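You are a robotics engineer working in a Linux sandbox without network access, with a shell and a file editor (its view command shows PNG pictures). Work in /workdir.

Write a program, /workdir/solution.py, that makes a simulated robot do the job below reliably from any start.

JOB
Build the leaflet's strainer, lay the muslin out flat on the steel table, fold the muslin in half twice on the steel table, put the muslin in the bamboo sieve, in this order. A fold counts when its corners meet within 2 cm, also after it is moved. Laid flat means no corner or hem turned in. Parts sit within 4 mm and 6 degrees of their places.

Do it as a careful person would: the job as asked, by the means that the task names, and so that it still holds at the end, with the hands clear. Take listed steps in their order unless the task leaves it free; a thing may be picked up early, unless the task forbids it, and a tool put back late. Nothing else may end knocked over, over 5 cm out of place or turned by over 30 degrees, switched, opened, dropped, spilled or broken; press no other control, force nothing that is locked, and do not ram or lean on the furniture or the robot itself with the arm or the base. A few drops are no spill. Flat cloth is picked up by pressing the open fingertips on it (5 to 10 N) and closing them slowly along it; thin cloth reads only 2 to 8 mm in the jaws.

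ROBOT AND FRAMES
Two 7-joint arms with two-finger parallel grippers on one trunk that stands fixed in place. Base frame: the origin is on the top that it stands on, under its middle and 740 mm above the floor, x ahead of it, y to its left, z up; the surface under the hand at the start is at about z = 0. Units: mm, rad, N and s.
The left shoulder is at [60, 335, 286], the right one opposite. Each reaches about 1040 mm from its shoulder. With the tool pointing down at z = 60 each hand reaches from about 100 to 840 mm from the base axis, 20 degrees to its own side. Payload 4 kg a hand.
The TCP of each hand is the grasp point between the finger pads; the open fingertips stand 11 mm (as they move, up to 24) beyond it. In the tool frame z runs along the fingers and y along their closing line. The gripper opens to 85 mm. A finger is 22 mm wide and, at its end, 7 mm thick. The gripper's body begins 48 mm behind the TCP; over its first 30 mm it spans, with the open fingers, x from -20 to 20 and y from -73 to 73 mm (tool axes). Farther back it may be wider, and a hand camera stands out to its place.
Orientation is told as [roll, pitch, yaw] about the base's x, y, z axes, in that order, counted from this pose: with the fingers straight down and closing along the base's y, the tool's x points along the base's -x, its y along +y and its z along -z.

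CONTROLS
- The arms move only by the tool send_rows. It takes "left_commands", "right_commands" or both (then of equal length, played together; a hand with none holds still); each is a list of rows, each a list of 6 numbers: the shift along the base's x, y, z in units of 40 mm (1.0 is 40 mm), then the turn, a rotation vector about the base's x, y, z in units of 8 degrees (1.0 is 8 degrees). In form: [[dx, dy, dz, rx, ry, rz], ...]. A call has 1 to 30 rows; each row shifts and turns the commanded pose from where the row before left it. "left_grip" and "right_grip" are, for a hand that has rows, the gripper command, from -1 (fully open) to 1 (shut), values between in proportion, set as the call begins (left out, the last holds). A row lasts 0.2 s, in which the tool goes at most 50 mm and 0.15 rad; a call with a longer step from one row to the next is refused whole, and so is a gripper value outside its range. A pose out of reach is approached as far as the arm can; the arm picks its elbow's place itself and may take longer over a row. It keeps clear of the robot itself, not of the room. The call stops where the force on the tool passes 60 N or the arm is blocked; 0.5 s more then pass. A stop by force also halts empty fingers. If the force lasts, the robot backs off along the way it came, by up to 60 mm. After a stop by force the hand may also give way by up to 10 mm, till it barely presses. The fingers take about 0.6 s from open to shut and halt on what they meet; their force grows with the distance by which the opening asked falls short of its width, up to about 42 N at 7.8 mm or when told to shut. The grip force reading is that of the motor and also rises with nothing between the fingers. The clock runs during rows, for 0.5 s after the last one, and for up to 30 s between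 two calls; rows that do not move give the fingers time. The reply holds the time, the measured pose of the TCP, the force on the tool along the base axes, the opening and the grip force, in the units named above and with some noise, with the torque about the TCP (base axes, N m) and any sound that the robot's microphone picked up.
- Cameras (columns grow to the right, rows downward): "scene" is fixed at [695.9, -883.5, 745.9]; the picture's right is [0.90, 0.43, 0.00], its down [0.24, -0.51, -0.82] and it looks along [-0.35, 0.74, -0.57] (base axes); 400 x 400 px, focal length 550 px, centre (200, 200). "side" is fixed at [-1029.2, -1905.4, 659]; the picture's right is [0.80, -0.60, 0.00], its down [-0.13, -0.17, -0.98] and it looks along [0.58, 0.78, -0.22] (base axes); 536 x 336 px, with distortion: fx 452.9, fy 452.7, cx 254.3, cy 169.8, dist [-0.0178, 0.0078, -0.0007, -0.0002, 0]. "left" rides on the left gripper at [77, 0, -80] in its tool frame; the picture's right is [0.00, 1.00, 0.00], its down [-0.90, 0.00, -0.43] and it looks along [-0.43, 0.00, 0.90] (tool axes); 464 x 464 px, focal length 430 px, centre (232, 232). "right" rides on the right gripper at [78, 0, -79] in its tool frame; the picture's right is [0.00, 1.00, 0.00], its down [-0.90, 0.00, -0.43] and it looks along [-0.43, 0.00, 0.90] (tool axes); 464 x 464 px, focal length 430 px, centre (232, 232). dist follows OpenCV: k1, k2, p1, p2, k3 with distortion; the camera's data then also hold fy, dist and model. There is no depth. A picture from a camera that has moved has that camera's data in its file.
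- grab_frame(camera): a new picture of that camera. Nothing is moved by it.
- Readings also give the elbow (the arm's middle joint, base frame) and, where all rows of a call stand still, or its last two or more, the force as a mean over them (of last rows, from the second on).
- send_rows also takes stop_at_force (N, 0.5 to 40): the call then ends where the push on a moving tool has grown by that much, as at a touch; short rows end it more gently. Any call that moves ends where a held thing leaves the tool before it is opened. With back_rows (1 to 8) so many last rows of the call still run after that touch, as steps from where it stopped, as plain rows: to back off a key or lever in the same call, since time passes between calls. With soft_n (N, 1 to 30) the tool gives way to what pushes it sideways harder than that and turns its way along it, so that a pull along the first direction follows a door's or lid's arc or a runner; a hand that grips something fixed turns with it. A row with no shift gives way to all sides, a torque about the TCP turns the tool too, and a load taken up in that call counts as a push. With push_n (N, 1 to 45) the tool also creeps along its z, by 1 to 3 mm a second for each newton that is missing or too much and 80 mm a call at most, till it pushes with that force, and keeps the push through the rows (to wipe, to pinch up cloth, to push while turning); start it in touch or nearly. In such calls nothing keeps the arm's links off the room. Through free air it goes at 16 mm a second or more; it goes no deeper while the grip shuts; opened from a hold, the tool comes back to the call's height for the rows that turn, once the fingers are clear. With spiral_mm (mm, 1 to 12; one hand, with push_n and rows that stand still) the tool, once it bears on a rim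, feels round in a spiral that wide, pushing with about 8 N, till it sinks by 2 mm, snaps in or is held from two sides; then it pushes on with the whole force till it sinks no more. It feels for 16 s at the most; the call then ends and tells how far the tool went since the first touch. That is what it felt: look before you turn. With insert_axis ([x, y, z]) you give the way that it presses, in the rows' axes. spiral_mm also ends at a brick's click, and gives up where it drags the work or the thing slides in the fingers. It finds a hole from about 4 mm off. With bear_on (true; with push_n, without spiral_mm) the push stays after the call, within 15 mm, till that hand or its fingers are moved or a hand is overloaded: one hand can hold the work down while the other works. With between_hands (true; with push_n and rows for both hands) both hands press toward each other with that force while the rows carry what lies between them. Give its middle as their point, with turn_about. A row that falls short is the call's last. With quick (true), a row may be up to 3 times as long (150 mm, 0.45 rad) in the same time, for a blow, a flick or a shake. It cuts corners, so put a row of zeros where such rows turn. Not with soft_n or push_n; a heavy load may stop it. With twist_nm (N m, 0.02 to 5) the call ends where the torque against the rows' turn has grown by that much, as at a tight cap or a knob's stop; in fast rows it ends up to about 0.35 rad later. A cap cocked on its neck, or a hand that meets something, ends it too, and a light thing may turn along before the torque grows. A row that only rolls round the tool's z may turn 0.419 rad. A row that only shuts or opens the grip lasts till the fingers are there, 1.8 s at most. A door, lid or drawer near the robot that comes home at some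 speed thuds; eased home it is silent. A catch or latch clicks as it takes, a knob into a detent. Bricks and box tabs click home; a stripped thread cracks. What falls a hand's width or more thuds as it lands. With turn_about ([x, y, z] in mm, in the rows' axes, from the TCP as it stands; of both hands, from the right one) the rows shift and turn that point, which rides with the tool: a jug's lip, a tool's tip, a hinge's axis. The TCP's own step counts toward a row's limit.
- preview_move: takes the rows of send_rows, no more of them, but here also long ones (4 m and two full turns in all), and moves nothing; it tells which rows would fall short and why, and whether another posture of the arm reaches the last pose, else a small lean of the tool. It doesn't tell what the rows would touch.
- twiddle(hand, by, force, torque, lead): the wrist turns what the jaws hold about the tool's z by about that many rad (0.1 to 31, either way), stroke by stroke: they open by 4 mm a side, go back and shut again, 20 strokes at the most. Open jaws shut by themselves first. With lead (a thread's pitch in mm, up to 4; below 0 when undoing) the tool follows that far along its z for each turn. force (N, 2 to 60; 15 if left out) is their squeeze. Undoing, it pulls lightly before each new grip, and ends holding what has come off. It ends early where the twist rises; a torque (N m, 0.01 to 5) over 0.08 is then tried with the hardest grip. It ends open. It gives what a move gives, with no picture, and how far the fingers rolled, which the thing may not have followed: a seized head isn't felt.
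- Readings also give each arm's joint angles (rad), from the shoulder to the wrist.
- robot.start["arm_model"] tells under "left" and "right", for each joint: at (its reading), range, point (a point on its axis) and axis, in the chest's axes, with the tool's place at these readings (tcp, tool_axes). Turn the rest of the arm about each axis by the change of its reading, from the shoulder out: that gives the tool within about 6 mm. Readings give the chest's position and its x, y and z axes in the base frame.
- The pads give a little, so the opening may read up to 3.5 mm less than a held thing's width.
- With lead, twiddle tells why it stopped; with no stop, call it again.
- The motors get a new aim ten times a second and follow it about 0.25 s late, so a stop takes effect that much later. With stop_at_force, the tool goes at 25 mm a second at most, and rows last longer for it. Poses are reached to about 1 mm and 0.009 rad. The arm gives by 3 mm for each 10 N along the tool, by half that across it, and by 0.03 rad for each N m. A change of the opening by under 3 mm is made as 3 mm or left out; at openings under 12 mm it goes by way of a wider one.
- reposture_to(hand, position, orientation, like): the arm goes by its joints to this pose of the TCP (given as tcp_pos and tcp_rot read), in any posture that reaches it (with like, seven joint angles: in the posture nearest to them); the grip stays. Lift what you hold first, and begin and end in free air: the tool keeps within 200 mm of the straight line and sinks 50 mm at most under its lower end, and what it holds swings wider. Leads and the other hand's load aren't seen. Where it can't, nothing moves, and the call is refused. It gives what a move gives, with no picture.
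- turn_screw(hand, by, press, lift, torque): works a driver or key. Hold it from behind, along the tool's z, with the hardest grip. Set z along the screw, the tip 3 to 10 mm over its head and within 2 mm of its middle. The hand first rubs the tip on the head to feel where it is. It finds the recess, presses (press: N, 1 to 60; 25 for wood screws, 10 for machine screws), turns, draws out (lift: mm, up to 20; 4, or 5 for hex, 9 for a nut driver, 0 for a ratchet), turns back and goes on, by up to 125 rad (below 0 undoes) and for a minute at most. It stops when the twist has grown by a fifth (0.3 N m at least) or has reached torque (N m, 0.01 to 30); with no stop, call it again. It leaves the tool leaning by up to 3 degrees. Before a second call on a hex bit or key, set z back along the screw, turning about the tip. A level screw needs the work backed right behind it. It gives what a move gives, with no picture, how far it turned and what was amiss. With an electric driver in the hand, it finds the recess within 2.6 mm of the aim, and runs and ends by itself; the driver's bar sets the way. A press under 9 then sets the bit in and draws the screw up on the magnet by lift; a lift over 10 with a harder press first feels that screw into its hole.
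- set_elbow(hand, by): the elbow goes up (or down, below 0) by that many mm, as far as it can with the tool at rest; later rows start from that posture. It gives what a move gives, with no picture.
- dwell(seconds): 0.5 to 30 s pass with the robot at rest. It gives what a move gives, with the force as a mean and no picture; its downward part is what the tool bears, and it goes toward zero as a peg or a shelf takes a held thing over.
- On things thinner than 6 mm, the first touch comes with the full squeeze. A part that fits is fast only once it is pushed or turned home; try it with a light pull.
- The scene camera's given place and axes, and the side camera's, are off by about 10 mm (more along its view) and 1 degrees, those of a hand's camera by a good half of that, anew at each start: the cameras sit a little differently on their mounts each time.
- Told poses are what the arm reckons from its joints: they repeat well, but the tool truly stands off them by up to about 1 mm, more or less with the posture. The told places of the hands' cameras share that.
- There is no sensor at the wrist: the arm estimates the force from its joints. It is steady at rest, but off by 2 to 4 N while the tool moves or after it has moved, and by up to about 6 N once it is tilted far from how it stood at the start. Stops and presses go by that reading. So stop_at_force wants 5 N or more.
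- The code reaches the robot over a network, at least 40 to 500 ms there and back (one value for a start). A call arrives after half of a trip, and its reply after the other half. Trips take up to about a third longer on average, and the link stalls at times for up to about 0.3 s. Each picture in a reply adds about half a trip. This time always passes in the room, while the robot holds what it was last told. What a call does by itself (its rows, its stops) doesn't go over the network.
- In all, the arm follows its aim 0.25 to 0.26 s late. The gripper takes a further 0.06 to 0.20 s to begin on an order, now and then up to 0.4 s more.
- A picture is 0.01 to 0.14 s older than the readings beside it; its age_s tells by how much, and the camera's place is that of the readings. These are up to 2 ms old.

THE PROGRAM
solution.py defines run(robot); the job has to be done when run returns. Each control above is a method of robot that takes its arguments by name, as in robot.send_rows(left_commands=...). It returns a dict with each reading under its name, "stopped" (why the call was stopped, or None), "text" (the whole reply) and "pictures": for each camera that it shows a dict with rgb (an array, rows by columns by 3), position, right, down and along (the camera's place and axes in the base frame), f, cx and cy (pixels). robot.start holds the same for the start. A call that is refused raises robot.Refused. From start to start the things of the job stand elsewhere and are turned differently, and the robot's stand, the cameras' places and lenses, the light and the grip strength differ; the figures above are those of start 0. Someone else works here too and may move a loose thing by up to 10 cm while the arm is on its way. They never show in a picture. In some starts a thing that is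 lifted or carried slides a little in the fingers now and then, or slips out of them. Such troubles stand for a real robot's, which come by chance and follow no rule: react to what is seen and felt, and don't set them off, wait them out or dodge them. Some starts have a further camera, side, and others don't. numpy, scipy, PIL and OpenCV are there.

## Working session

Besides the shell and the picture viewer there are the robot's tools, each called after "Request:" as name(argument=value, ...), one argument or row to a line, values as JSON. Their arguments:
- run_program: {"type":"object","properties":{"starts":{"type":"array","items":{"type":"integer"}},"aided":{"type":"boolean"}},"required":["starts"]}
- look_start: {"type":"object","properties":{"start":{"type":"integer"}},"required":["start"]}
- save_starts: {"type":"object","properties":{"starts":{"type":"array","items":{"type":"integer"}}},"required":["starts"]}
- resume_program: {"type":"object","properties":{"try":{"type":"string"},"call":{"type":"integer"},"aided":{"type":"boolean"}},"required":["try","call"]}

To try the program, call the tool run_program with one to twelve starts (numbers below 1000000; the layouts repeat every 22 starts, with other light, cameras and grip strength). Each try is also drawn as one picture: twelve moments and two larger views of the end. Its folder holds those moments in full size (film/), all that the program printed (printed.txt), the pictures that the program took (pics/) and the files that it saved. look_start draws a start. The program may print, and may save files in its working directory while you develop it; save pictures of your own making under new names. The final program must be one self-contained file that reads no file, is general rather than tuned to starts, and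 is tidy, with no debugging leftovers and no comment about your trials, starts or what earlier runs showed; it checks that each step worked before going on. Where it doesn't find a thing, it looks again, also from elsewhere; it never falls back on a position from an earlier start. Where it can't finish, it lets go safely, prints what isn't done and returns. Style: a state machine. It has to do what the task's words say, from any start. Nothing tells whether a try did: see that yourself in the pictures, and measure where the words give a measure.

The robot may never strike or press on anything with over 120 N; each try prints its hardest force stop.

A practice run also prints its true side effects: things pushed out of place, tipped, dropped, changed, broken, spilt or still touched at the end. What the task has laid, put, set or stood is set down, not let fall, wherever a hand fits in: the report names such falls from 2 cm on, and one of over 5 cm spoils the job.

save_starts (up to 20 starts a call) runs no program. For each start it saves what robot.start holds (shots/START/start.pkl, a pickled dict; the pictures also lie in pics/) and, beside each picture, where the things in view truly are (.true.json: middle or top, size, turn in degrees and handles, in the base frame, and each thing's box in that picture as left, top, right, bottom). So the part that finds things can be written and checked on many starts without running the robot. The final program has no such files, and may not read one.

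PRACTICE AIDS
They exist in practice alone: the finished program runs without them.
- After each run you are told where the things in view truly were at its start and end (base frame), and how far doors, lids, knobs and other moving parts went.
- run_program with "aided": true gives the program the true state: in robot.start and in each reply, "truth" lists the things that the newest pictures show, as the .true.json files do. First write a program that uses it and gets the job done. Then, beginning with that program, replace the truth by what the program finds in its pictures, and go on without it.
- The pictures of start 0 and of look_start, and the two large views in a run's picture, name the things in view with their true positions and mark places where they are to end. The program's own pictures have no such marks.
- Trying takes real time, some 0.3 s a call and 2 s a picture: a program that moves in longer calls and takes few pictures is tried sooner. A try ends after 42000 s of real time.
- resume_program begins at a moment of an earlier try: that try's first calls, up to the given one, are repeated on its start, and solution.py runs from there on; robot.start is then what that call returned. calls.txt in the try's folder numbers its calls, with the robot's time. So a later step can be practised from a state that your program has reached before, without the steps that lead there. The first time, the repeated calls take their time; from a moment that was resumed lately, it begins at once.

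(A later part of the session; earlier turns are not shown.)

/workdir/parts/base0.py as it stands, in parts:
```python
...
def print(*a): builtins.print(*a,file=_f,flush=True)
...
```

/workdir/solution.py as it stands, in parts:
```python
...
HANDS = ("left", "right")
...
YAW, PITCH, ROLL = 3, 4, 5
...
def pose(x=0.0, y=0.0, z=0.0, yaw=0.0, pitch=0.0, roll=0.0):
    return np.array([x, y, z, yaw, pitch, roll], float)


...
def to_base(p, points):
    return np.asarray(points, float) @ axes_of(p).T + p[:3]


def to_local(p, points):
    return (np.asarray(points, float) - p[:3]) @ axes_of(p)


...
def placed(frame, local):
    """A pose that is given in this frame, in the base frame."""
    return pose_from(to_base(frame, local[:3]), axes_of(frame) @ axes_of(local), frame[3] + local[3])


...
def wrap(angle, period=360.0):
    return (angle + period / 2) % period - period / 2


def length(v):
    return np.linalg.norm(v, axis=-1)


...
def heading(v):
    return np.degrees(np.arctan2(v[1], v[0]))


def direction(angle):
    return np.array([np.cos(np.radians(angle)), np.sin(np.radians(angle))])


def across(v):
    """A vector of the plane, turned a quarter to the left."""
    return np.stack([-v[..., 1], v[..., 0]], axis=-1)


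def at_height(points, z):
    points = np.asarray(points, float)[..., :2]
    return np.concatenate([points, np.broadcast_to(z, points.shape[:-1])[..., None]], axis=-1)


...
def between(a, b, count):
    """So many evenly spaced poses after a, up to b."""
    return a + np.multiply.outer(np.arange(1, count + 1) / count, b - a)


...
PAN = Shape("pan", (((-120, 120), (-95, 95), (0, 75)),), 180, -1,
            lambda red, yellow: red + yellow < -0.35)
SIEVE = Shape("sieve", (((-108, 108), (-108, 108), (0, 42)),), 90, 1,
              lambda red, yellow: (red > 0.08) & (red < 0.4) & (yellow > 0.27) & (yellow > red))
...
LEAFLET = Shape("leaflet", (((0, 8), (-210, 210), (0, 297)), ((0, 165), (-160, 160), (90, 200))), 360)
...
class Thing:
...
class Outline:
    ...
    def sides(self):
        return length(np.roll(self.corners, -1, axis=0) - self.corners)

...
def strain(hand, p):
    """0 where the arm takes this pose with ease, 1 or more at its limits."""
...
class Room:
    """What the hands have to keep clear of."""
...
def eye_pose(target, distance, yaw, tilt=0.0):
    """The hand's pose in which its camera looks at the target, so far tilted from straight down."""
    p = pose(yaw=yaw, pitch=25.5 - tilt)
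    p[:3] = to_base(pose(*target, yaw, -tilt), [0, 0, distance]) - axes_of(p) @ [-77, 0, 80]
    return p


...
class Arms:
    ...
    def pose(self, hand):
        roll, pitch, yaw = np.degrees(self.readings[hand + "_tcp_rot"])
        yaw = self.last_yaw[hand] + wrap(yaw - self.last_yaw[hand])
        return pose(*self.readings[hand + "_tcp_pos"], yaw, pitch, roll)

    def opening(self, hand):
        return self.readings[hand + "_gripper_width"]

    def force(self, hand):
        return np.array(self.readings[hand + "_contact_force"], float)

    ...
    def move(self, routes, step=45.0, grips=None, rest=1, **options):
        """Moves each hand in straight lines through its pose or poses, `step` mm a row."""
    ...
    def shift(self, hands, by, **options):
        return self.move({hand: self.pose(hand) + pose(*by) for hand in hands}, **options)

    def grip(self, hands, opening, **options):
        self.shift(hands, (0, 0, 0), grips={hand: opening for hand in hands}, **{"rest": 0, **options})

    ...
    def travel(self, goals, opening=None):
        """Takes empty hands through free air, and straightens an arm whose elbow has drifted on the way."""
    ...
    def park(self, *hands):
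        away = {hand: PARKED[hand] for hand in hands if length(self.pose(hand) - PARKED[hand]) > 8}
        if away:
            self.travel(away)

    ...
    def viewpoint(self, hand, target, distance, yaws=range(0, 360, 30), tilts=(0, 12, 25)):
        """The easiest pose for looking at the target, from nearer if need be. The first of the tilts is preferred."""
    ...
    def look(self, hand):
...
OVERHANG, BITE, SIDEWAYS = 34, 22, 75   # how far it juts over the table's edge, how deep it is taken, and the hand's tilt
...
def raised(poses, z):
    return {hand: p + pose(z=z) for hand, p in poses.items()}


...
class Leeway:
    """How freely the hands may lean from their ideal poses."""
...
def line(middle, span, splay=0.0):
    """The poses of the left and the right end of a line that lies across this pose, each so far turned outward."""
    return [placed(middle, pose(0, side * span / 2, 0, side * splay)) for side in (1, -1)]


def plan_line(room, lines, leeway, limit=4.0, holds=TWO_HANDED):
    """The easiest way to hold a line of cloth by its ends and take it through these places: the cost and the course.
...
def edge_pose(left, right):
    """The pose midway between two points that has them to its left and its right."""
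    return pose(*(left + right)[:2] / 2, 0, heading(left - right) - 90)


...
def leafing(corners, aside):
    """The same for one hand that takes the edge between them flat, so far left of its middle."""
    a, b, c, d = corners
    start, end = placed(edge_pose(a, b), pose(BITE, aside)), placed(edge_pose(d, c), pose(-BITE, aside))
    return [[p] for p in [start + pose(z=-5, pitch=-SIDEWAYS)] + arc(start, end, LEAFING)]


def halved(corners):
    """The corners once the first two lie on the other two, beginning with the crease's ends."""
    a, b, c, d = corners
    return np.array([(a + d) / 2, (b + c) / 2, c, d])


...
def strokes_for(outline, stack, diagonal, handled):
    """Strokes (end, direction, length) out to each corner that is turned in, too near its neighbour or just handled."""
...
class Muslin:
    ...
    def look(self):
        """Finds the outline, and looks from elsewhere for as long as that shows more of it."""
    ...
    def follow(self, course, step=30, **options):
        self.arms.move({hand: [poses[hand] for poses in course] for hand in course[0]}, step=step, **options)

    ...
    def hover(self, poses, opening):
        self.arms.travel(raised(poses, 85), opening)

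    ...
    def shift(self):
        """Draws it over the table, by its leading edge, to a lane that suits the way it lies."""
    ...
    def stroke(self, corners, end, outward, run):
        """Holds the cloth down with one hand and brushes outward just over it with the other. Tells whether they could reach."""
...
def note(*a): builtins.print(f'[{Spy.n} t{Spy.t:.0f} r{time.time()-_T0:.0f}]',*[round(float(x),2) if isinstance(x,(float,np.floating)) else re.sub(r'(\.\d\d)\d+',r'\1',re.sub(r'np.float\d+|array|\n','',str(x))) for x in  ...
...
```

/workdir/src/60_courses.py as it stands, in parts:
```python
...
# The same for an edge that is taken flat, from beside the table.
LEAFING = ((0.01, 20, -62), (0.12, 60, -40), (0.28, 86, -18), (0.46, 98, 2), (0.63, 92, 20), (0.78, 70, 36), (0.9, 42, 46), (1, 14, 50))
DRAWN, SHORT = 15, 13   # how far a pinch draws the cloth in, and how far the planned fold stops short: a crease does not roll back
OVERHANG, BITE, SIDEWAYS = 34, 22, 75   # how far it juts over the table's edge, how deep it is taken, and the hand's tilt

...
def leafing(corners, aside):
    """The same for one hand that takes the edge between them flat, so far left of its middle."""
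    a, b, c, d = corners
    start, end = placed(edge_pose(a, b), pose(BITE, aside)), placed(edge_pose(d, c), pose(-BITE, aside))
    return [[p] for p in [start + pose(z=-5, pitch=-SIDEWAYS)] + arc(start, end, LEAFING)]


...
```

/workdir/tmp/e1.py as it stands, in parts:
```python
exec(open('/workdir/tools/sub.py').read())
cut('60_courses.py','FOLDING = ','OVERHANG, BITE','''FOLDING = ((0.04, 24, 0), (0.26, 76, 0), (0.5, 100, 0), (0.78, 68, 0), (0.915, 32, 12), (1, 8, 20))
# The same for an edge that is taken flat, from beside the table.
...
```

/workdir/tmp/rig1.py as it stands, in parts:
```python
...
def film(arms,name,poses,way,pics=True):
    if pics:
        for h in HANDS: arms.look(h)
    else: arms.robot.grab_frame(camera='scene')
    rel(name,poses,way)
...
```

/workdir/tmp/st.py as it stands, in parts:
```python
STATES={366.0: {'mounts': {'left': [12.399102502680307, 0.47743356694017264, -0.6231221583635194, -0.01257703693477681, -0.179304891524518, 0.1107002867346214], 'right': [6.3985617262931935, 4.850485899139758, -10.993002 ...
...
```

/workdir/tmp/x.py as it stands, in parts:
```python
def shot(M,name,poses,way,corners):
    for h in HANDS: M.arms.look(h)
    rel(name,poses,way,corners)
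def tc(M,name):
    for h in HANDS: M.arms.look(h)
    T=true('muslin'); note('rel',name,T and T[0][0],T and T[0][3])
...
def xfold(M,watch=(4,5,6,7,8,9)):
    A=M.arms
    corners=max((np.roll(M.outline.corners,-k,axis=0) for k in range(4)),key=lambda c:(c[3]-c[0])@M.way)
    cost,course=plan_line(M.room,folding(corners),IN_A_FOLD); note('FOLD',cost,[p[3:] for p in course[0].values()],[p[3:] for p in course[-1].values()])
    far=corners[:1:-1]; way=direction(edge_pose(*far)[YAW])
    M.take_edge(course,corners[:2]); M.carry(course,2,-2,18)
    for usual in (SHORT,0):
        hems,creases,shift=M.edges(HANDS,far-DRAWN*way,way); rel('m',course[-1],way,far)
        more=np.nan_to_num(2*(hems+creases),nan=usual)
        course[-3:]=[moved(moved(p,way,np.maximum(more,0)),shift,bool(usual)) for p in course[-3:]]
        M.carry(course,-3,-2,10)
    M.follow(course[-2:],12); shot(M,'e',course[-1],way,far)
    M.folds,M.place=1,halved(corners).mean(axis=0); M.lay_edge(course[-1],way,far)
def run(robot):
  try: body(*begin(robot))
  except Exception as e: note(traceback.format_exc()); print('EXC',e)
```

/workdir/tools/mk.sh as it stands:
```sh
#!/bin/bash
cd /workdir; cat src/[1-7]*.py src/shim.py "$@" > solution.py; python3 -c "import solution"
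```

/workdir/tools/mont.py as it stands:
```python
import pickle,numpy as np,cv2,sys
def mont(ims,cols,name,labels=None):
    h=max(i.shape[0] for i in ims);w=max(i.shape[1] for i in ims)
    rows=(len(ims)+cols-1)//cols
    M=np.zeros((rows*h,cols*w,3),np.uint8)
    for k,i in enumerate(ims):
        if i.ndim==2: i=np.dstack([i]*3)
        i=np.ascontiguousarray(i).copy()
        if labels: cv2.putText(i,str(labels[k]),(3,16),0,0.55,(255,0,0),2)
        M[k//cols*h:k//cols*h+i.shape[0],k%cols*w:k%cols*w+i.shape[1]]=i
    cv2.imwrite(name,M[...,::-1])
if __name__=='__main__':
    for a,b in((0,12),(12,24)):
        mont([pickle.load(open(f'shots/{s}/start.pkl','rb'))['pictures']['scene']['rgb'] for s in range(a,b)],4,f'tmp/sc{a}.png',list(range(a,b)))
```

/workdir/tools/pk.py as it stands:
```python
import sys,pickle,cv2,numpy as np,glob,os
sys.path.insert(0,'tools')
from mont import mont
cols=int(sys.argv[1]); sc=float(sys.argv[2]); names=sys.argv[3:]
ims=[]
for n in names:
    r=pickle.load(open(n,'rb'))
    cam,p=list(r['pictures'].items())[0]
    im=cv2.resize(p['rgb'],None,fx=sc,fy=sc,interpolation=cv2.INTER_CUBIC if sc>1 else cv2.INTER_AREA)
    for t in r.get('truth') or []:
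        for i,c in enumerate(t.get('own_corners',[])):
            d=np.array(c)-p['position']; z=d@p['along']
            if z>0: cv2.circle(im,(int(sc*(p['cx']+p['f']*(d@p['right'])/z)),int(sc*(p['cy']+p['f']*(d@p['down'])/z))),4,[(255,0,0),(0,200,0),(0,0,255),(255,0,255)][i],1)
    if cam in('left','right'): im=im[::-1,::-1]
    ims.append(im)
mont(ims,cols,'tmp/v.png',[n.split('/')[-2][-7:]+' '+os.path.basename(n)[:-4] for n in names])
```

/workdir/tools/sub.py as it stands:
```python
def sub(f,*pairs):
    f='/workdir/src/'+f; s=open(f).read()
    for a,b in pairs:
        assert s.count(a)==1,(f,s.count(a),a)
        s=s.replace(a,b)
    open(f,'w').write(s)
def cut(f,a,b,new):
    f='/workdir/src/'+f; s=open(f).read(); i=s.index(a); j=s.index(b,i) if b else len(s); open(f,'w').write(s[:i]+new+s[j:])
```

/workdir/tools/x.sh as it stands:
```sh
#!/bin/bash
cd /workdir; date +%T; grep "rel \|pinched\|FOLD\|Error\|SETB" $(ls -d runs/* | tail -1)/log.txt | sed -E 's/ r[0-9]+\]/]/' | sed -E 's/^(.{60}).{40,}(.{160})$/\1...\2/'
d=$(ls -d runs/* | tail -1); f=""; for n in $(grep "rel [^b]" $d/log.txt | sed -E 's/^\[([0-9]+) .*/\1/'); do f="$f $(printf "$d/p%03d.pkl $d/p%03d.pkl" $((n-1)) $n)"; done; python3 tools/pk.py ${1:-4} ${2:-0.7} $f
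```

Request:
resume_program(
  try="049_start103",
  call=145,
  aided=true,
)

```text
start 103: the program ran to its end; ended at 415 s after 30 calls; force stops 0; side effects: none; picture: runs/063_start103/film.png
truly, at the start (base frame, mm): sieve batten middle [442.0, 260.0, 13.0], turned -86.0 degrees; sieve batten middle [590.0, 158.0, 13.0], turned -50.0 degrees; bamboo sieve middle [269.0, 189.0, 21.0], turned 75.0 degrees; muslin middle [382.0, -80.0, 14.0], its own corners [[494.0, -103.0, 1.0], [461.0, -7.0, 1.0], [313.0, -92.0, 1.0], [300.0, -174.0, 1.0]], 26% lying open; steel table top [320.0, -54.0, 0.0], turned 90.0 degrees; bamboo sieve top [269.0, 189.0, 4.0], turned -105.0 degrees; light switch rocker middle [734.0, 150.0, 453.0], turned to 7.0 degrees (shut -7.0, open 7.0); strainer leaflet middle [610.0, -188.0, 133.0], turned -90.0 degrees; blue syrup pan middle [340.0, -370.0, 38.0], turned 0.0 degrees
truly, at the end (base frame, mm): sieve batten middle [341.0, -426.0, 79.0], turned 0.0 degrees; sieve batten middle [342.0, -316.0, 79.0], turned 0.0 degrees; bamboo sieve middle [340.0, -371.0, 104.0], turned 90.0 degrees; muslin middle [376.0, 64.0, 3.0], its own corners [[536.0, 126.0, 8.0], [526.0, 134.0, 1.0], [320.0, -94.0, 1.0], [324.0, -74.0, 19.0]], 50% lying open; steel table top [320.0, -54.0, 0.0], turned 90.0 degrees; bamboo sieve top [340.0, -371.0, 87.0], turned 180.0 degrees; light switch rocker middle [734.0, 150.0, 453.0], turned to 7.0 degrees (shut -7.0, open 7.0); strainer leaflet middle [610.0, -188.0, 133.0], turned -90.0 degrees
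truly, parts that move: light switch rocker turns from -7 (shut) to 7 (open) degrees: 7 at the start, 7 to 7 on the way, 7 at the end
```

```bash
cd /workdir && tools/x.sh 4 0.6; grep "LOOK\|hems" $(ls -d runs/* | tail -1)/log.txt | cut -c1-250 | tail -4
```

```text
02:05:34
[3 t375] FOLD 0.08 [([227.7, -12. ,   2. ]), ([227.7,  -6. ,   2. ])] [([226., -12., -20.]), ([226.,  -6., -20.])]
[6 t381] rel b l0(-4,24,10) r3(-11,20,1)
[9 t388] pinched [1.9, 1.9]
[12 t390] rel j l0(-12,24,1) r3(1,11,3)
[15 t395] rel m l1(31,21,2) r2(27,28,1)
[18 t398] rel m l1(5,26,2) r2(2,23,1)
[22 t403] rel e l0(-7,23,19) l1(5,25,1) r2(15,25,1) r3(1,9,19)
[26 t407] rel u l0(18,25,8) l1(6,24,1) r2(18,26,1) r3(7,9,19)
[6 t381 r20] hems [[(1.70), nan], [(3.50), nan]] [(1.89), (6.94)]
[15 t395 r102] hems [[(0.50), (12.50)], [(-0.99), (13.10)]] [(0.19), (-9.19)]
[18 t398 r126] hems [[(0.20), (-7.29)], [(-0.69), (-1.14)]] [(0.19), (-10.69)]
[30 t414 r188] LOOK 2 0.48 [310.8 159.2 316.2 155.7] [16.   8.5  3.5  3.8] [377.2  64.8] [([[536, 126, 8], [526, 134, 1], [320, -94, 1], [324, -74, 19]], 19.0, 0.5, [15, 27, 291, 292, 307, 308])]
```

View /workdir/tmp/v.png

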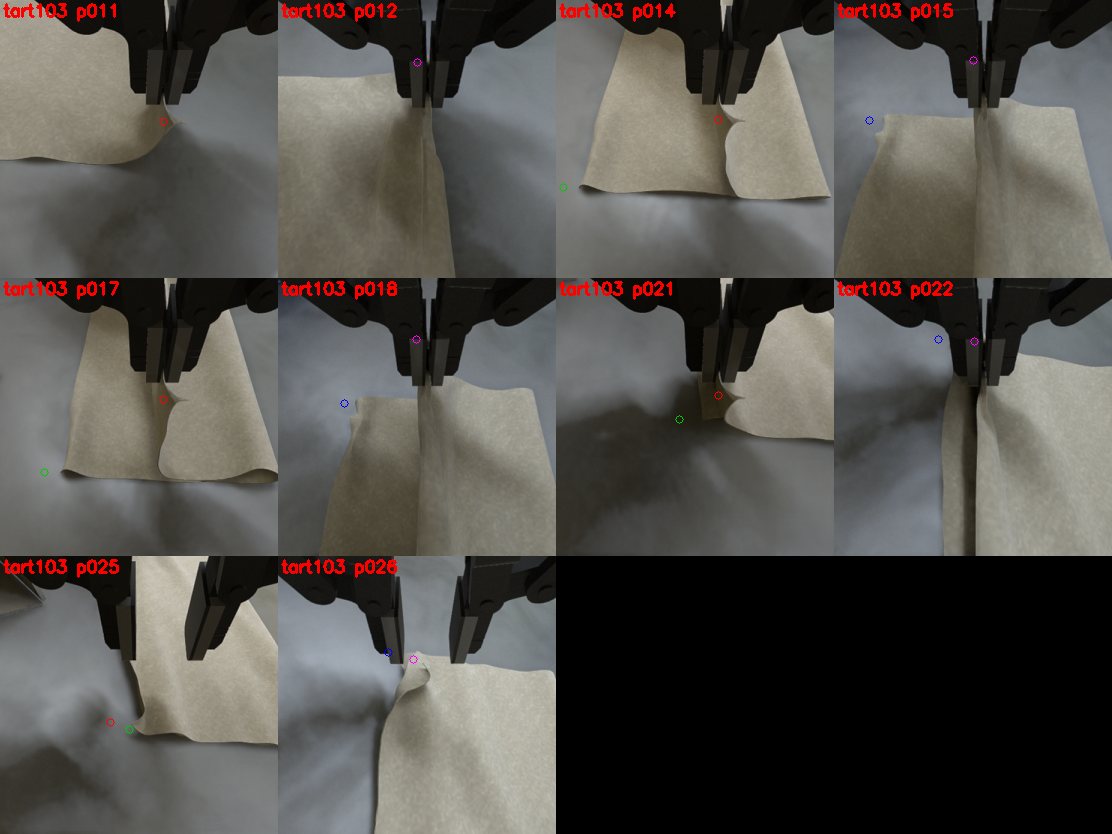

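```bash
cd /workdir && sed -i 's/2\*(hems+creases)/1.3*(hems+creases)/' tmp/x.py && python3 - <<'EOF'
s=open('/workdir/tmp/x.py').read(); i=s.index('def run(robot)')
s=s[:i]+'''def xstroke(M):
    o=M.outline; handled=(o.corners-o.middle)@M.way>0
    for st in strokes_for(o,M.stack,True,handled): M.stroke(o.corners,*st)
def xslide(M,x=330):
    A=M.arms; o=M.outline; C=o.corners; yaw=heading(C[1]-C[0]+C[2]-C[3])+90
    start=pose(*C.mean(axis=0),0,wrap(yaw,180)); goal=pose(x,M.room.left_edge+OVERHANG-o.sides[::2].mean()/2)
    cost,course=plan_line(M.room,[line(p,210) for p in (start,*between(start,goal,2))],Leeway(steady=True))
    note('FOLD slide',cost,start,goal,[p[3:] for p in course[0].values()],[p[3:] for p in course[-1].values()])
    M.hover(course[0],0); A.move(raised(course[0],7),step=20,rest=2); A.shift(HANDS,(0,0,0),rest=6,push_n=7)
    A.move({h:[A.pose(h)+c[h]-course[0][h] for c in course[1:]] for h in HANDS},step=10,push_n=7)
    A.shift(HANDS,(0,0,60),step=20,grips=dict.fromkeys(HANDS,14))
    M.way=direction(heading(M.way)-start[YAW]); M.place=goal[:2]; tc(M,'slid')
    return to_base(goal,to_local(start,at_height(C,0)))[:,:2]
def xleaf(M,C,inset=45,holds=(90,270)):
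    A=M.arms; C=max((np.roll(C,k,axis=0) for k in range(4)),key=lambda c:c[:2,1].sum()); far=C[:1:-1]; way=direction(edge_pose(*far)[YAW])
    aside=np.sign(across(way)@M.way)*(length(C[0]-C[1])/2-inset)
    cost,course=plan_line(M.room,leafing(C,aside),Leeway((22,40,35),()),holds=[(('left',),(y,)) for y in holds]); note('FOLD leaf',cost,C,[c['left'] for c in course[::3]])
    P=[c['left'] for c in course]; A.park('right'); back=placed(P[0],pose(z=45))
    A.travel({'left':back+pose(z=130)},44); A.move({'left':back+pose(z=-10)},step=25,rest=2); tc(M,'back')
    A.move({'left':P[0]},step=8,stop_at_force=9,rest=2); tc(M,'in'); A.grip(['left'],0,rest=1); note('pinched',A.opening('left'),A.force('left'))
    A.travel({'right':A.viewpoint('right',at_height(M.place-[0,60],30),420,[240,270,300],[50])})
    M.follow(course[1:3],14); tc(M,'up'); M.follow(course[3:-2],18); tc(M,'mid'); M.follow(course[-2:],12); shot(M,'e',course[-1],way,far)
    A.grip(['left'],14); A.move({'left':P[-1]+pose(*30*way,14)},step=6); shot(M,'u',course[-1],way,far); A.shift(['left'],(0,0,110),step=25)
    M.folds,M.way,M.place=2,way,halved(C).mean(axis=0)
'''+s[i:]
open('/workdir/tmp/x.py','w').write(s)
EOF
cat > tmp/r.py <<'EOF'
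def body(job,M):
    xfold(M); M.look(); xstroke(M); M.look(); C=xslide(M); xleaf(M,C); M.look()
EOF
tools/mk.sh tmp/st.py tmp/x.py tmp/r.py; cat > tmp/dry.py <<'EOF'
import os; os.chdir('/workdir/tmp')
exec(open('/workdir/solution.py').read())
st=STATES[366.0]; room=Room(); room.wall,room.right_edge,room.left_edge=st['table']; room.things=[Thing(s,np.array(st[s.name])) for s in (LEAFLET,PAN,SIEVE)]
for E in (400,500):
  room.left_edge=E
  for x in (280,330,380):
    C=np.array([[75,34],[-75,34],[-75,-280],[75,-280]])+[x,E]
    for aside in (30,-30):
      for y in (90,270):
        cost,course=plan_line(room,leafing(C,aside),Leeway((22,40,35),()),holds=[(('left',),(y,))]); print(E,x,aside,y,round(cost,2),course and [c['left'][3:] for c in course[::4]])
EOF
python3 tmp/dry.py | sed 's/array//g'
```

```text
400 280 30 90 2.49 [([360.,   0., -75.]), ([348.,  -6., -16.]), ([324., -12., -16.])]
400 280 30 270 0.02 [([180.,   0.,  75.]), ([180.,   0.,  -2.]), ([180.,   0., -44.])]
400 280 -30 90 2.67 [([360.,   0., -75.]), ([354.,   6., -22.]), ([324.,   0., -22.])]
400 280 -30 270 0.06 [([180.,   0.,  75.]), ([180., -12.,   4.]), ([180.,  -6., -44.])]
400 330 30 90 2.35 [([360.,   0., -75.]), ([348., -12., -16.]), ([324., -18., -10.])]
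400 330 30 270 0.02 [([180.,   0.,  75.]), ([180.,   0.,  -2.]), ([180.,   0., -44.])]
400 330 -30 90 2.49 [([360.,   0., -75.]), ([348.,   0., -16.]), ([324.,  -6., -22.])]
400 330 -30 270 0.06 [([180.,   0.,  75.]), ([180.,   0.,  -2.]), ([180.,   0., -44.])]
400 380 30 90 2.22 [([360.,   0., -75.]), ([342., -12., -10.]), ([318., -24.,  -4.])]
400 380 30 270 0.02 [([180.,   0.,  75.]), ([180.,   0.,  -2.]), ([180.,   0., -44.])]
400 380 -30 90 2.4 [([360.,   0., -75.]), ([348., -12., -16.]), ([318., -12., -10.])]
400 380 -30 270 0.02 [([180.,   0.,  75.]), ([180.,   0.,  -2.]), ([180.,   0., -44.])]
500 280 30 90 1.79 [([360.,   0., -75.]), ([354.,   0., -10.]), ([330.,   0., -10.])]
500 280 30 270 0.02 [([180.,   0.,  75.]), ([180.,   0.,  -2.]), ([180.,   0., -44.])]
500 280 -30 90 2.01 [([360.,   0., -75.]), ([360.,   6., -10.]), ([330.,   6., -16.])]
500 280 -30 270 0.06 [([180.,   0.,  75.]), ([180., -12.,  -2.]), ([180.,  -6., -44.])]
500 330 30 90 1.79 [([360.,   0., -75.]), ([354., -12.,  -4.]), ([324.,  -6.,   2.])]
500 330 30 270 0.02 [([180.,   0.,  75.]), ([180.,   0.,  -2.]), ([180.,   0., -44.])]
500 330 -30 90 1.99 [([360.,   0., -75.]), ([354.,   0., -10.]), ([324.,   0.,  -4.])]
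500 330 -30 270 0.05 [([180.,   0.,  75.]), ([180.,   0.,  -2.]), ([180.,   0., -44.])]
500 380 30 90 1.67 [([360.,   0., -75.]), ([354.,  -6., -10.]), ([324., -12.,   2.])]
500 380 30 270 0.1 [([180.,   0.,  75.]), ([180.,   0.,  -2.]), ([180.,   0., -44.])]
500 380 -30 90 1.7 [([360.,   0., -75.]), ([354.,  -6., -10.]), ([330.,  -6.,  -4.])]
500 380 -30 270 0.02 [([180.,   0.,  75.]), ([180.,   0.,  -2.]), ([180.,   0., -44.])]
```

Request:
resume_program(
  try="049_start103",
  call=145,
  aided=true,
)

```text
start 103: the program ran to its end; ended at 503 s after 62 calls; force stops 0; side effects: muslin is still touched; picture: runs/064_start103/film.png
truly, at the start (base frame, mm): sieve batten middle [442.0, 260.0, 13.0], turned -86.0 degrees; sieve batten middle [590.0, 158.0, 13.0], turned -50.0 degrees; bamboo sieve middle [269.0, 189.0, 21.0], turned 75.0 degrees; muslin middle [382.0, -80.0, 14.0], its own corners [[494.0, -103.0, 1.0], [461.0, -7.0, 1.0], [313.0, -92.0, 1.0], [300.0, -174.0, 1.0]], 26% lying open; steel table top [320.0, -54.0, 0.0], turned 90.0 degrees; bamboo sieve top [269.0, 189.0, 4.0], turned -105.0 degrees; light switch rocker middle [734.0, 150.0, 453.0], turned to 7.0 degrees (shut -7.0, open 7.0); strainer leaflet middle [610.0, -188.0, 133.0], turned -90.0 degrees; blue syrup pan middle [340.0, -370.0, 38.0], turned 0.0 degrees
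truly, at the end (base frame, mm): sieve batten middle [341.0, -426.0, 79.0], turned 0.0 degrees; sieve batten middle [342.0, -316.0, 79.0], turned 0.0 degrees; bamboo sieve middle [340.0, -371.0, 104.0], turned 90.0 degrees; muslin middle [326.0, 276.0, 1.0], its own corners [[399.0, 433.0, 7.0], [397.0, 420.0, -15.0], [386.0, 118.0, 1.0], [404.0, 123.0, 15.0]], 49% lying open; steel table top [320.0, -54.0, 0.0], turned 90.0 degrees; bamboo sieve top [340.0, -371.0, 87.0], turned 180.0 degrees
truly, parts that move: light switch rocker turns from -7 (shut) to 7 (open) degrees: 7 at the start, 7 to 7 on the way, 7 at the end
EXC the right hand fell short of its place
```

```bash
cd /workdir && cat > tools/x.sh <<'EOF'
#!/bin/bash
# x.sh COLS SCALE LAST
cd /workdir; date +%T; d=$(ls -d runs/* | tail -1); grep "rel \|pinched\|FOLD\|STOW\|Error\|SETB\|LOOK\|UNREA\| ! " $d/log.txt | sed -E 's/ t[0-9]+ r[0-9]+\]/]/; s/ +/ /g' | sed -E 's/^(.{100}).{40,}(.{160})$/\1...\2/'
f=""; for n in $(grep "rel [^b]" $d/log.txt | tail -${3:-20} | sed -E 's/^\[([0-9]+) .*/\1/'); do f="$f $(printf "$d/p%03d.pkl $d/p%03d.pkl" $((n-1)) $n)"; done; python3 tools/pk.py ${1:-4} ${2:-0.7} $f
EOF
tools/x.sh 4 0.6 8
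```

```text
02:13:05
[3] LOOK 2 0.95 [308.9 310.3 313.1 300.6] [10.5 6.5 10.9 6.2] [326.6 125.7] [([[321, 340, 10], [536, 131, 1], [324, -86, 1], [112, 123, 1]], 13.0, 0.96, [298, 300, 301, 303, 424, 426])]
[3] FOLD 0.08 [([227.6, -12. , 2. ]), ([227.6, -6. , 2. ])] [([225.9, -12. , -20. ]), ([225.9, -6. , -20. ])]
[6] rel b l0(-4,24,10) r3(-11,20,1)
[9] pinched [1.9, 1.9]
[12] rel j l0(-10,25,-0) r3(-5,16,-10)
[15] rel m l1(30,23,2) r2(28,26,1)
[18] rel m l1(12,26,2) r2(10,23,1)
[22] rel e l0(-8,24,19) l1(6,23,1) r2(17,25,1) r3(-8,14,9)
[26] rel u l0(17,26,9) l1(8,23,1) r2(20,26,1) r3(-3,5,17)
[30] LOOK 2 0.48 [314.5 157.5 315.9 154.2] [14.6 7.9 4.4 3.1] [378.7 65. ] [([[537, 130, 9], [528, 134, 1], [324, -95, 1], [322, -64, 17]], 17.0, 0.5, [13, 35, 286, 290, 307, 310])]
[45] LOOK 2 0.49 [311.5 157.7 314.6 157.1] [4.1 2.8 6.2 3.2] [379.9 65.1] [([[541, 130, 5], [529, 134, 1], [325, -95, 1], [343, -102, 14]], 17.0, 0.51, [13, 23, 301, 305, 307, 312])]
[45] FOLD slide 0.02 [380.3 65.7 0. -41. 0. 0. ] [330. 277.5 0. 0. 0. 0. ] [([229., -6., 0.]), ([229., 0., 0.])] [([270., -6., 0.]), ([270., 0., 0.])]
[52] rel slid [[405, 434, 4], [398, 421, -14], [386, 118, 1], [404, 123, 15]] [23, 23, 299, 304, 311, 317]
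[52] FOLD leaf 0.02 [[408.9 433.2] [251.1 434.7] [251.5 120.2] [408.5 121.8]] [([363.9, 434.9, 8.9, 179.5, 0. , 75. ]), ([363.7, 344. , 111.3, 179.8, 0. , 18. ]), ([363.7, 188.3, 94.1, 180.3, 0. , -36. ])]
[57] rel back [[405, 434, 4], [398, 421, -14], [386, 118, 1], [404, 123, 15]] [23, 23, 299, 304, 311, 317]
[60] rel in [[401, 433, 5], [397, 421, -14], [386, 118, 1], [404, 123, 15]] [23, 23, 299, 304, 310, 315]
[61] pinched 0.0 [-1.4 0.5 0.1]
[62] ! send_rows ['right hand out of reach, approached as far as the arm can: row 17 (row 17: joint 6 at its end (1 is at the shoulder); short by 44.0 mm and 0.08 rad)']
```

View /workdir/tmp/v.png

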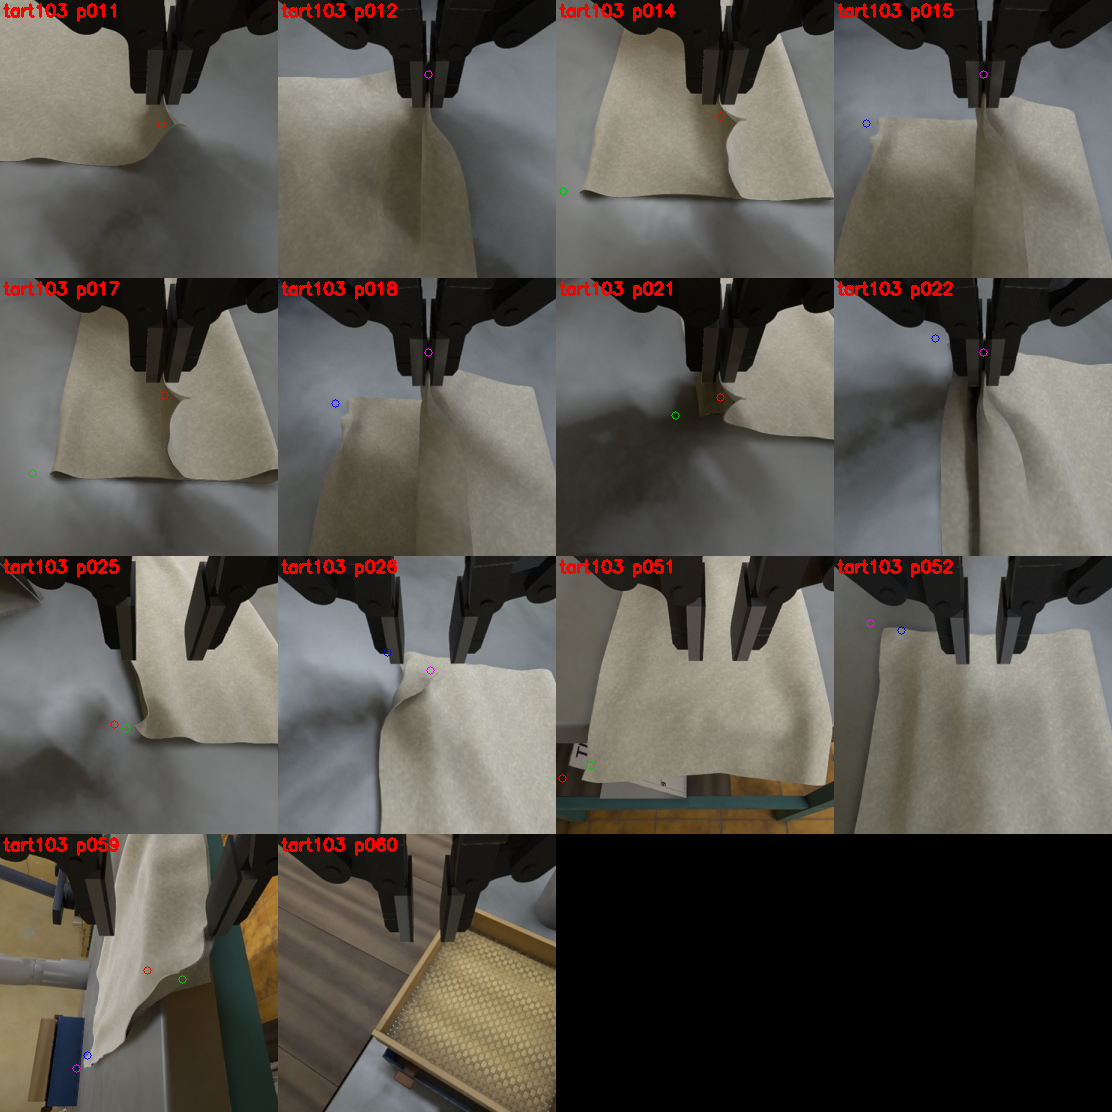

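```bash
cd /workdir && d=runs/064_start103; ls $d/film | tr '\n' ' '; python3 tools/pk.py 2 1.3 $d/p056.pkl $d/p059.pkl; python3 -c "
from PIL import Image; import glob
f=sorted(glob.glob('$d/film/*')); print([Image.open(x).size for x in f][-4:], Image.open('$d/film.png').size)"
```

```text
00_364s.png 01_384s.png 02_384s.png 03_405s.png 04_427s.png 05_427s.png 06_452s.png 07_452s.png 08_477s.png 09_503s.png 10_503s.png 11_503s.png [(640, 400), (640, 400), (640, 400), (640, 400)] (1280, 1000)
```

View /workdir/tmp/v.png

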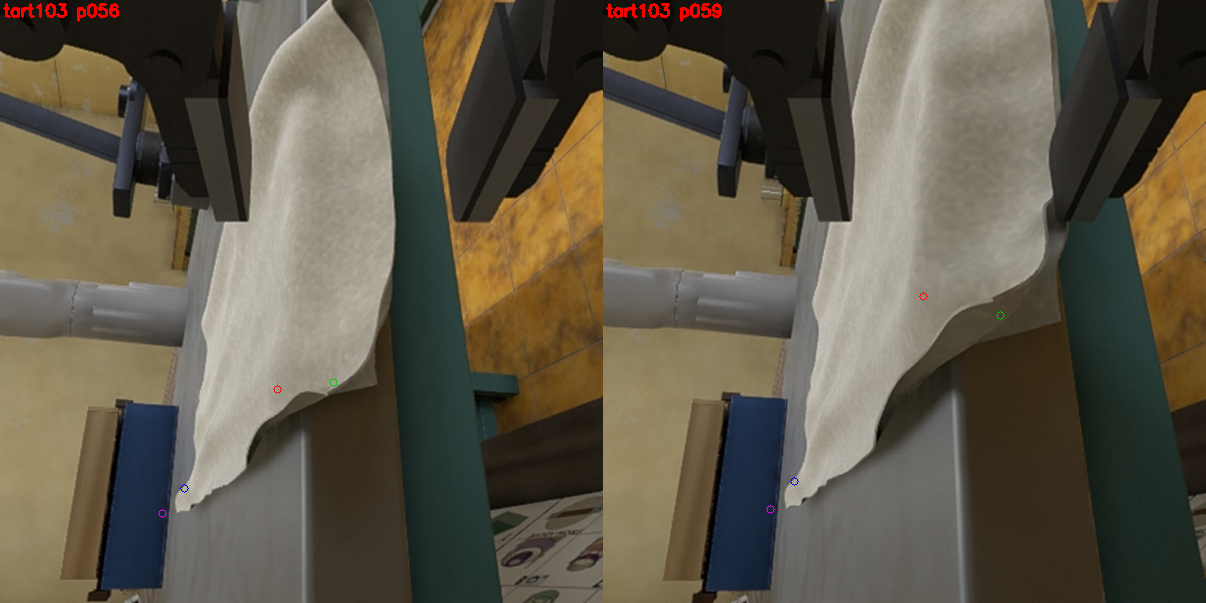

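View /workdir/runs/064_start103/film.png

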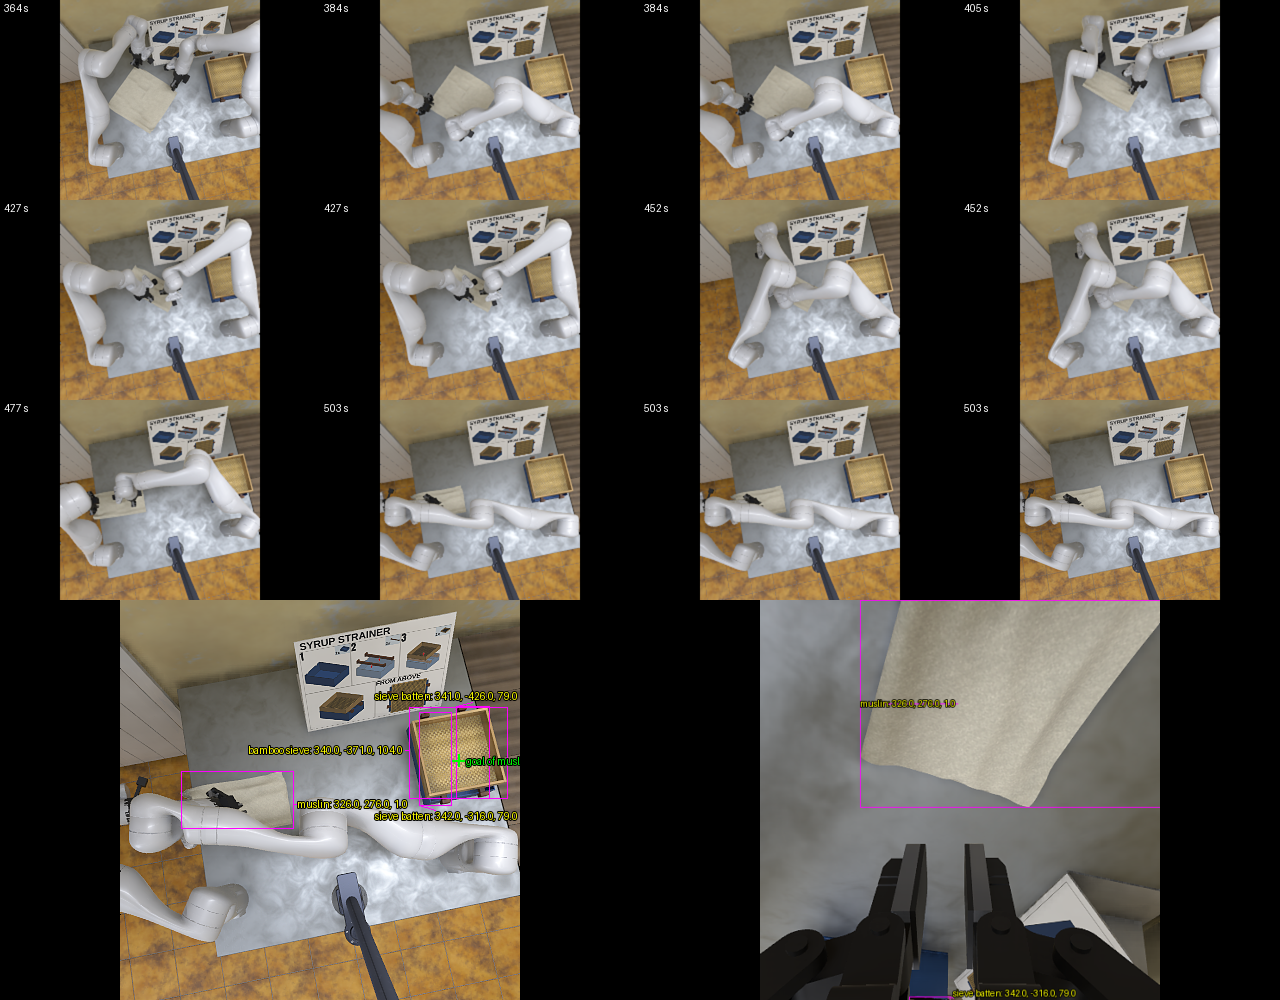

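```bash
cd /workdir && python3 - <<'EOF'
exec(open('/workdir/tools/sub.py').read())
sub('60_courses.py',('34, 22, 75','27, 23, 90'),('pose(z=-5, pitch','pose(z=-11, pitch'),('(0.01, 20, -62)','(0.01, 20, -68)'))
s=open('/workdir/tmp/x.py').read(); i=s.index("    A.travel({'right':A.viewpoint"); j=s.index('    M.follow(course[1:3],14)')
s=s[:i]+s[j:]
s=s.replace("pose(z=130)},44)","pose(z=130)},52)").replace("A.park('right'); back","A.travel({'right':eye_pose((P[0][0],P[0][1]-230,30),480,270,-62)},85); back")
open('/workdir/tmp/x.py','w').write(s)
EOF
tools/mk.sh tmp/st.py tmp/x.py tmp/r.py; python3 tmp/dry.py | sed 's/array//g' | grep " 270 "|head -3; python3 -c "
from solution import *
for y,t in ((270,-62),(90,62)): p=eye_pose((364,200,30),480,y,t); print(p,strain('right',p))"
```

```text
400 280 30 270 0.02 [([180.,   0.,  90.]), ([180.,   0.,  -2.]), ([180.,   0., -44.])]
400 280 -30 270 0.06 [([180.,   0.,  90.]), ([180., -12.,   4.]), ([180.,  -6., -44.])]
400 330 30 270 0.03 [([180.,   0.,  90.]), ([180.,   0.,  -2.]), ([180.,   0., -44.])]
[ 364.  -147.2  174.9  270.    87.5    0. ] 0.0
[ 364.  -114.3  236.8   90.   -36.5    0. ] 0.0
```

```bash
cd /workdir && python3 - <<'EOF'
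s=open('/workdir/tmp/x.py').read()
s=s.replace("A.travel({'right':eye_pose((P[0][0],P[0][1]-230,30),480,270,-62)},85); back","A.park('right'); back")
open('/workdir/tmp/x.py','w').write(s)
EOF
tools/mk.sh tmp/st.py tmp/x.py tmp/r.py
```

```text
(no output)
```

Request:
resume_program(
  try="049_start103",
  call=145,
  aided=true,
)

```text
start 103: the program ran to its end; ended at 525 s after 78 calls; force stops 0; side effects: none; picture: runs/065_start103/film.png
truly, at the start (base frame, mm): sieve batten middle [442.0, 260.0, 13.0], turned -86.0 degrees; sieve batten middle [590.0, 158.0, 13.0], turned -50.0 degrees; bamboo sieve middle [269.0, 189.0, 21.0], turned 75.0 degrees; muslin middle [382.0, -80.0, 14.0], its own corners [[494.0, -103.0, 1.0], [461.0, -7.0, 1.0], [313.0, -92.0, 1.0], [300.0, -174.0, 1.0]], 26% lying open; steel table top [320.0, -54.0, 0.0], turned 90.0 degrees; bamboo sieve top [269.0, 189.0, 4.0], turned -105.0 degrees; light switch rocker middle [734.0, 150.0, 453.0], turned to 7.0 degrees (shut -7.0, open 7.0); strainer leaflet middle [610.0, -188.0, 133.0], turned -90.0 degrees; blue syrup pan middle [340.0, -370.0, 38.0], turned 0.0 degrees
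truly, at the end (base frame, mm): sieve batten middle [342.0, -316.0, 79.0], turned 0.0 degrees; bamboo sieve middle [340.0, -371.0, 104.0], turned 90.0 degrees; muslin middle [339.0, 194.0, 6.0], its own corners [[407.0, 109.0, 14.0], [394.0, 115.0, 19.0], [403.0, 119.0, 1.0], [423.0, 130.0, 5.0]], 26% lying open; steel table top [320.0, -54.0, 0.0], turned 90.0 degrees; light switch rocker middle [734.0, 150.0, 453.0], turned to 7.0 degrees (shut -7.0, open 7.0); strainer leaflet middle [610.0, -188.0, 133.0], turned -90.0 degrees
truly, parts that move: light switch rocker turns from -7 (shut) to 7 (open) degrees: 7 at the start, 7 to 7 on the way, 7 at the end
```

```bash
cd /workdir && tools/x.sh 4 0.6 1; d=$(ls -d runs/* | tail -1); python3 tools/pk.py 4 0.7 $(ls $d/p*.pkl | tail -16 | awk 'NR%2==1')
```

```text
02:21:42
[3] LOOK 2 0.95 [308.9 310.7 313.4 300.6] [10.8 7.5 10.9 5.3] [326.6 125.7] [([[321, 340, 10], [536, 131, 1], [324, -86, 1], [112, 123, 1]], 13.0, 0.96, [298, 300, 301, 303, 424, 426])]
[3] FOLD 0.08 [([227.6, -12. , 2. ]), ([227.6, -6. , 2. ])] [([225.8, -12. , -20. ]), ([225.8, -6. , -20. ])]
[6] rel b l0(-4,24,10) r3(-11,20,1)
[9] pinched [1.9, 1.9]
[12] rel j l0(-12,22,-0) r3(-5,16,-10)
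[15] rel m l1(30,23,2) r2(27,26,1)
[18] rel m l1(12,26,2) r2(10,22,1)
[22] rel e l0(-8,22,20) l1(8,24,1) r2(18,25,1) r3(-9,13,9)
[26] rel u l0(19,26,9) l1(9,23,1) r2(21,26,1) r3(-4,5,18)
[30] LOOK 2 0.48 [313.4 155.5 315.8 155.1] [13.8 6.9 4.2 3.9] [377.6 65.9] [([[537, 129, 9], [528, 134, 1], [323, -95, 1], [320, -63, 18]], 18.0, 0.49, [13, 36, 287, 290, 307, 310])]
[45] LOOK 2 0.49 [315. 154.7 313.7 159.1] [4.2 1.8 4.4 3.4] [380.8 64. ] [([[544, 129, 4], [532, 132, 1], [323, -96, 1], [340, -103, 15]], 17.0, 0.51, [13, 23, 304, 309, 309, 315])]
[45] FOLD slide 0.03 [381.3 64.9 0. -41.6 0. 0. ] [330. 269.8 0. 0. 0. 0. ] [([228.4, -6. , 0. ]), ([228.4, 0. , 0. ])] [([270., -6., 0.]), ([270., 0., 0.])]
[52] rel slid [[408, 427, 5], [398, 419, -6], [394, 112, 1], [411, 117, 15]] [17, 23, 303, 307, 310, 315]
[52] FOLD leaf 0.02 [[407.4 427.6] [252.6 426.3] [250.5 112.6] [409.5 112.7]] [([362.4, 428.3, -3. , 180.5, 0. , 90. ]), ([362.5, 336.5, 111.3, 180.3, 0. , 18. ]), ([362.4, 180.6, 94.1, 180.1, -0. , -36. ])]
[57] rel back [[408, 427, 5], [398, 419, -6], [394, 112, 1], [411, 117, 15]] [17, 23, 303, 307, 310, 315]
[60] rel in [[408, 427, 5], [398, 419, -6], [394, 112, 1], [411, 117, 15]] [17, 23, 303, 307, 310, 315]
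[61] pinched 1.9 [-0.2 1.5 0.6]
[64] rel up [[410, 384, 82], [393, 391, 74], [400, 131, 1], [417, 142, 16]] [20, 25, 251, 257, 266, 270]
[67] rel mid [[405, 170, 81], [396, 191, 92], [400, 131, 1], [418, 141, 16]] [25, 25, 72, 89, 94, 109]
[70] rel e l0(26,44,22) l1(13,34,36) l2(17,41,1) l3(6,60,11)
[74] rel u l0(27,45,14) l1(21,32,19) l2(17,41,1) l3(6,61,5)
[78] LOOK 2 0.25 [164.7 156.7 148.5 160. ] [19.5 3. 0.5 0.6] [337.8 190.6] [([[407, 109, 14], [394, 115, 19], [403, 119, 1], [423, 130, 5]], 31.0, 0.26, [15, 17, 21, 23, 28, 36])]
```

View /workdir/tmp/v.png

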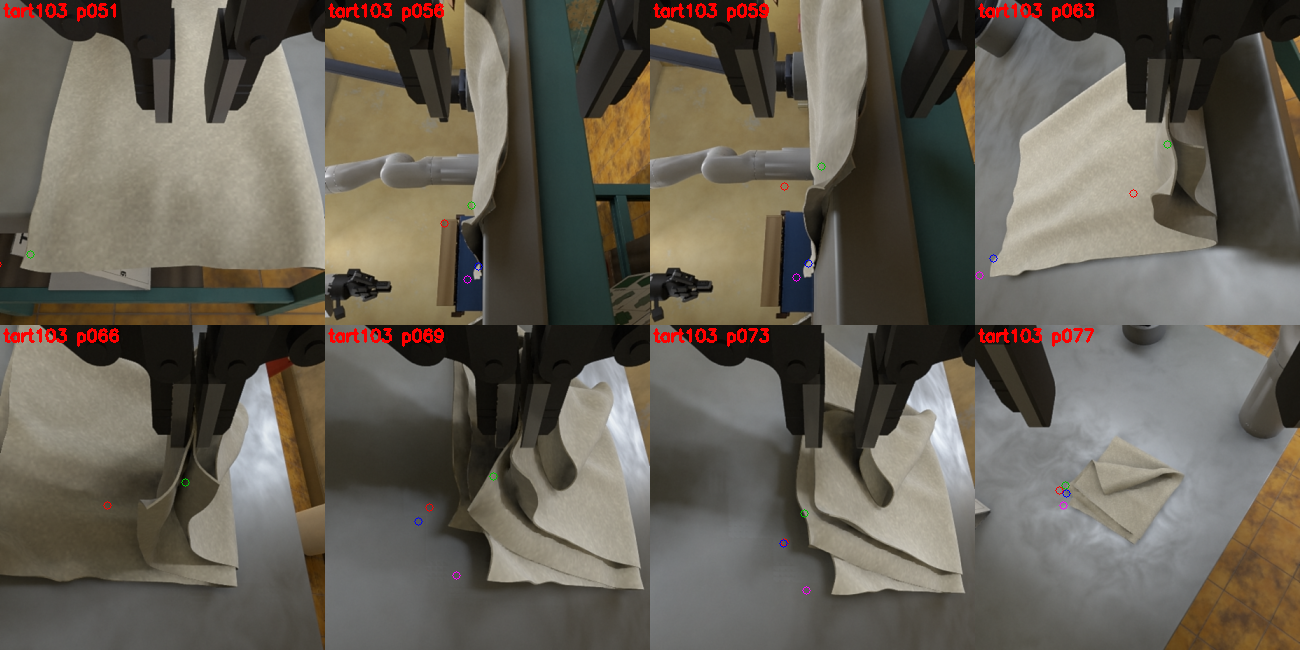

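```bash
cd /workdir && sed -n '194,199p' runs/065_start103/calls.txt | cut -c1-90; python3 tools/st.py 049_start103:145 065_start103:197; python3 - <<'EOF'
exec(open('/workdir/tools/sub.py').read())
cut('60_courses.py','LEAFING = ','DRAWN, SHORT','LEAFING = ((0.02, 12, -50), (0.09, 28, 0), (0.2, 46, 35), (0.4, 62, 55), (0.78, 62, 60), (0.9, 36, 56), (1, 14, 50))\n')
EOF
cat > tmp/r.py <<'EOF'
def body(job,M):
    M.way=np.array([1.,0]); M.folds=1; C=np.array([[407.4,427.6],[252.6,426.3],[250.5,112.6],[409.5,112.7]]); xleaf(M,C,72); M.look()
EOF
tools/mk.sh tmp/st.py tmp/x.py tmp/r.py
```

```text
194 476.7 s send_rows
195 478.7 s send_rows
196 479.1 s grab_frame
197 479.8 s grab_frame
198 484.4 s send_rows
199 489.8 s send_rows
```

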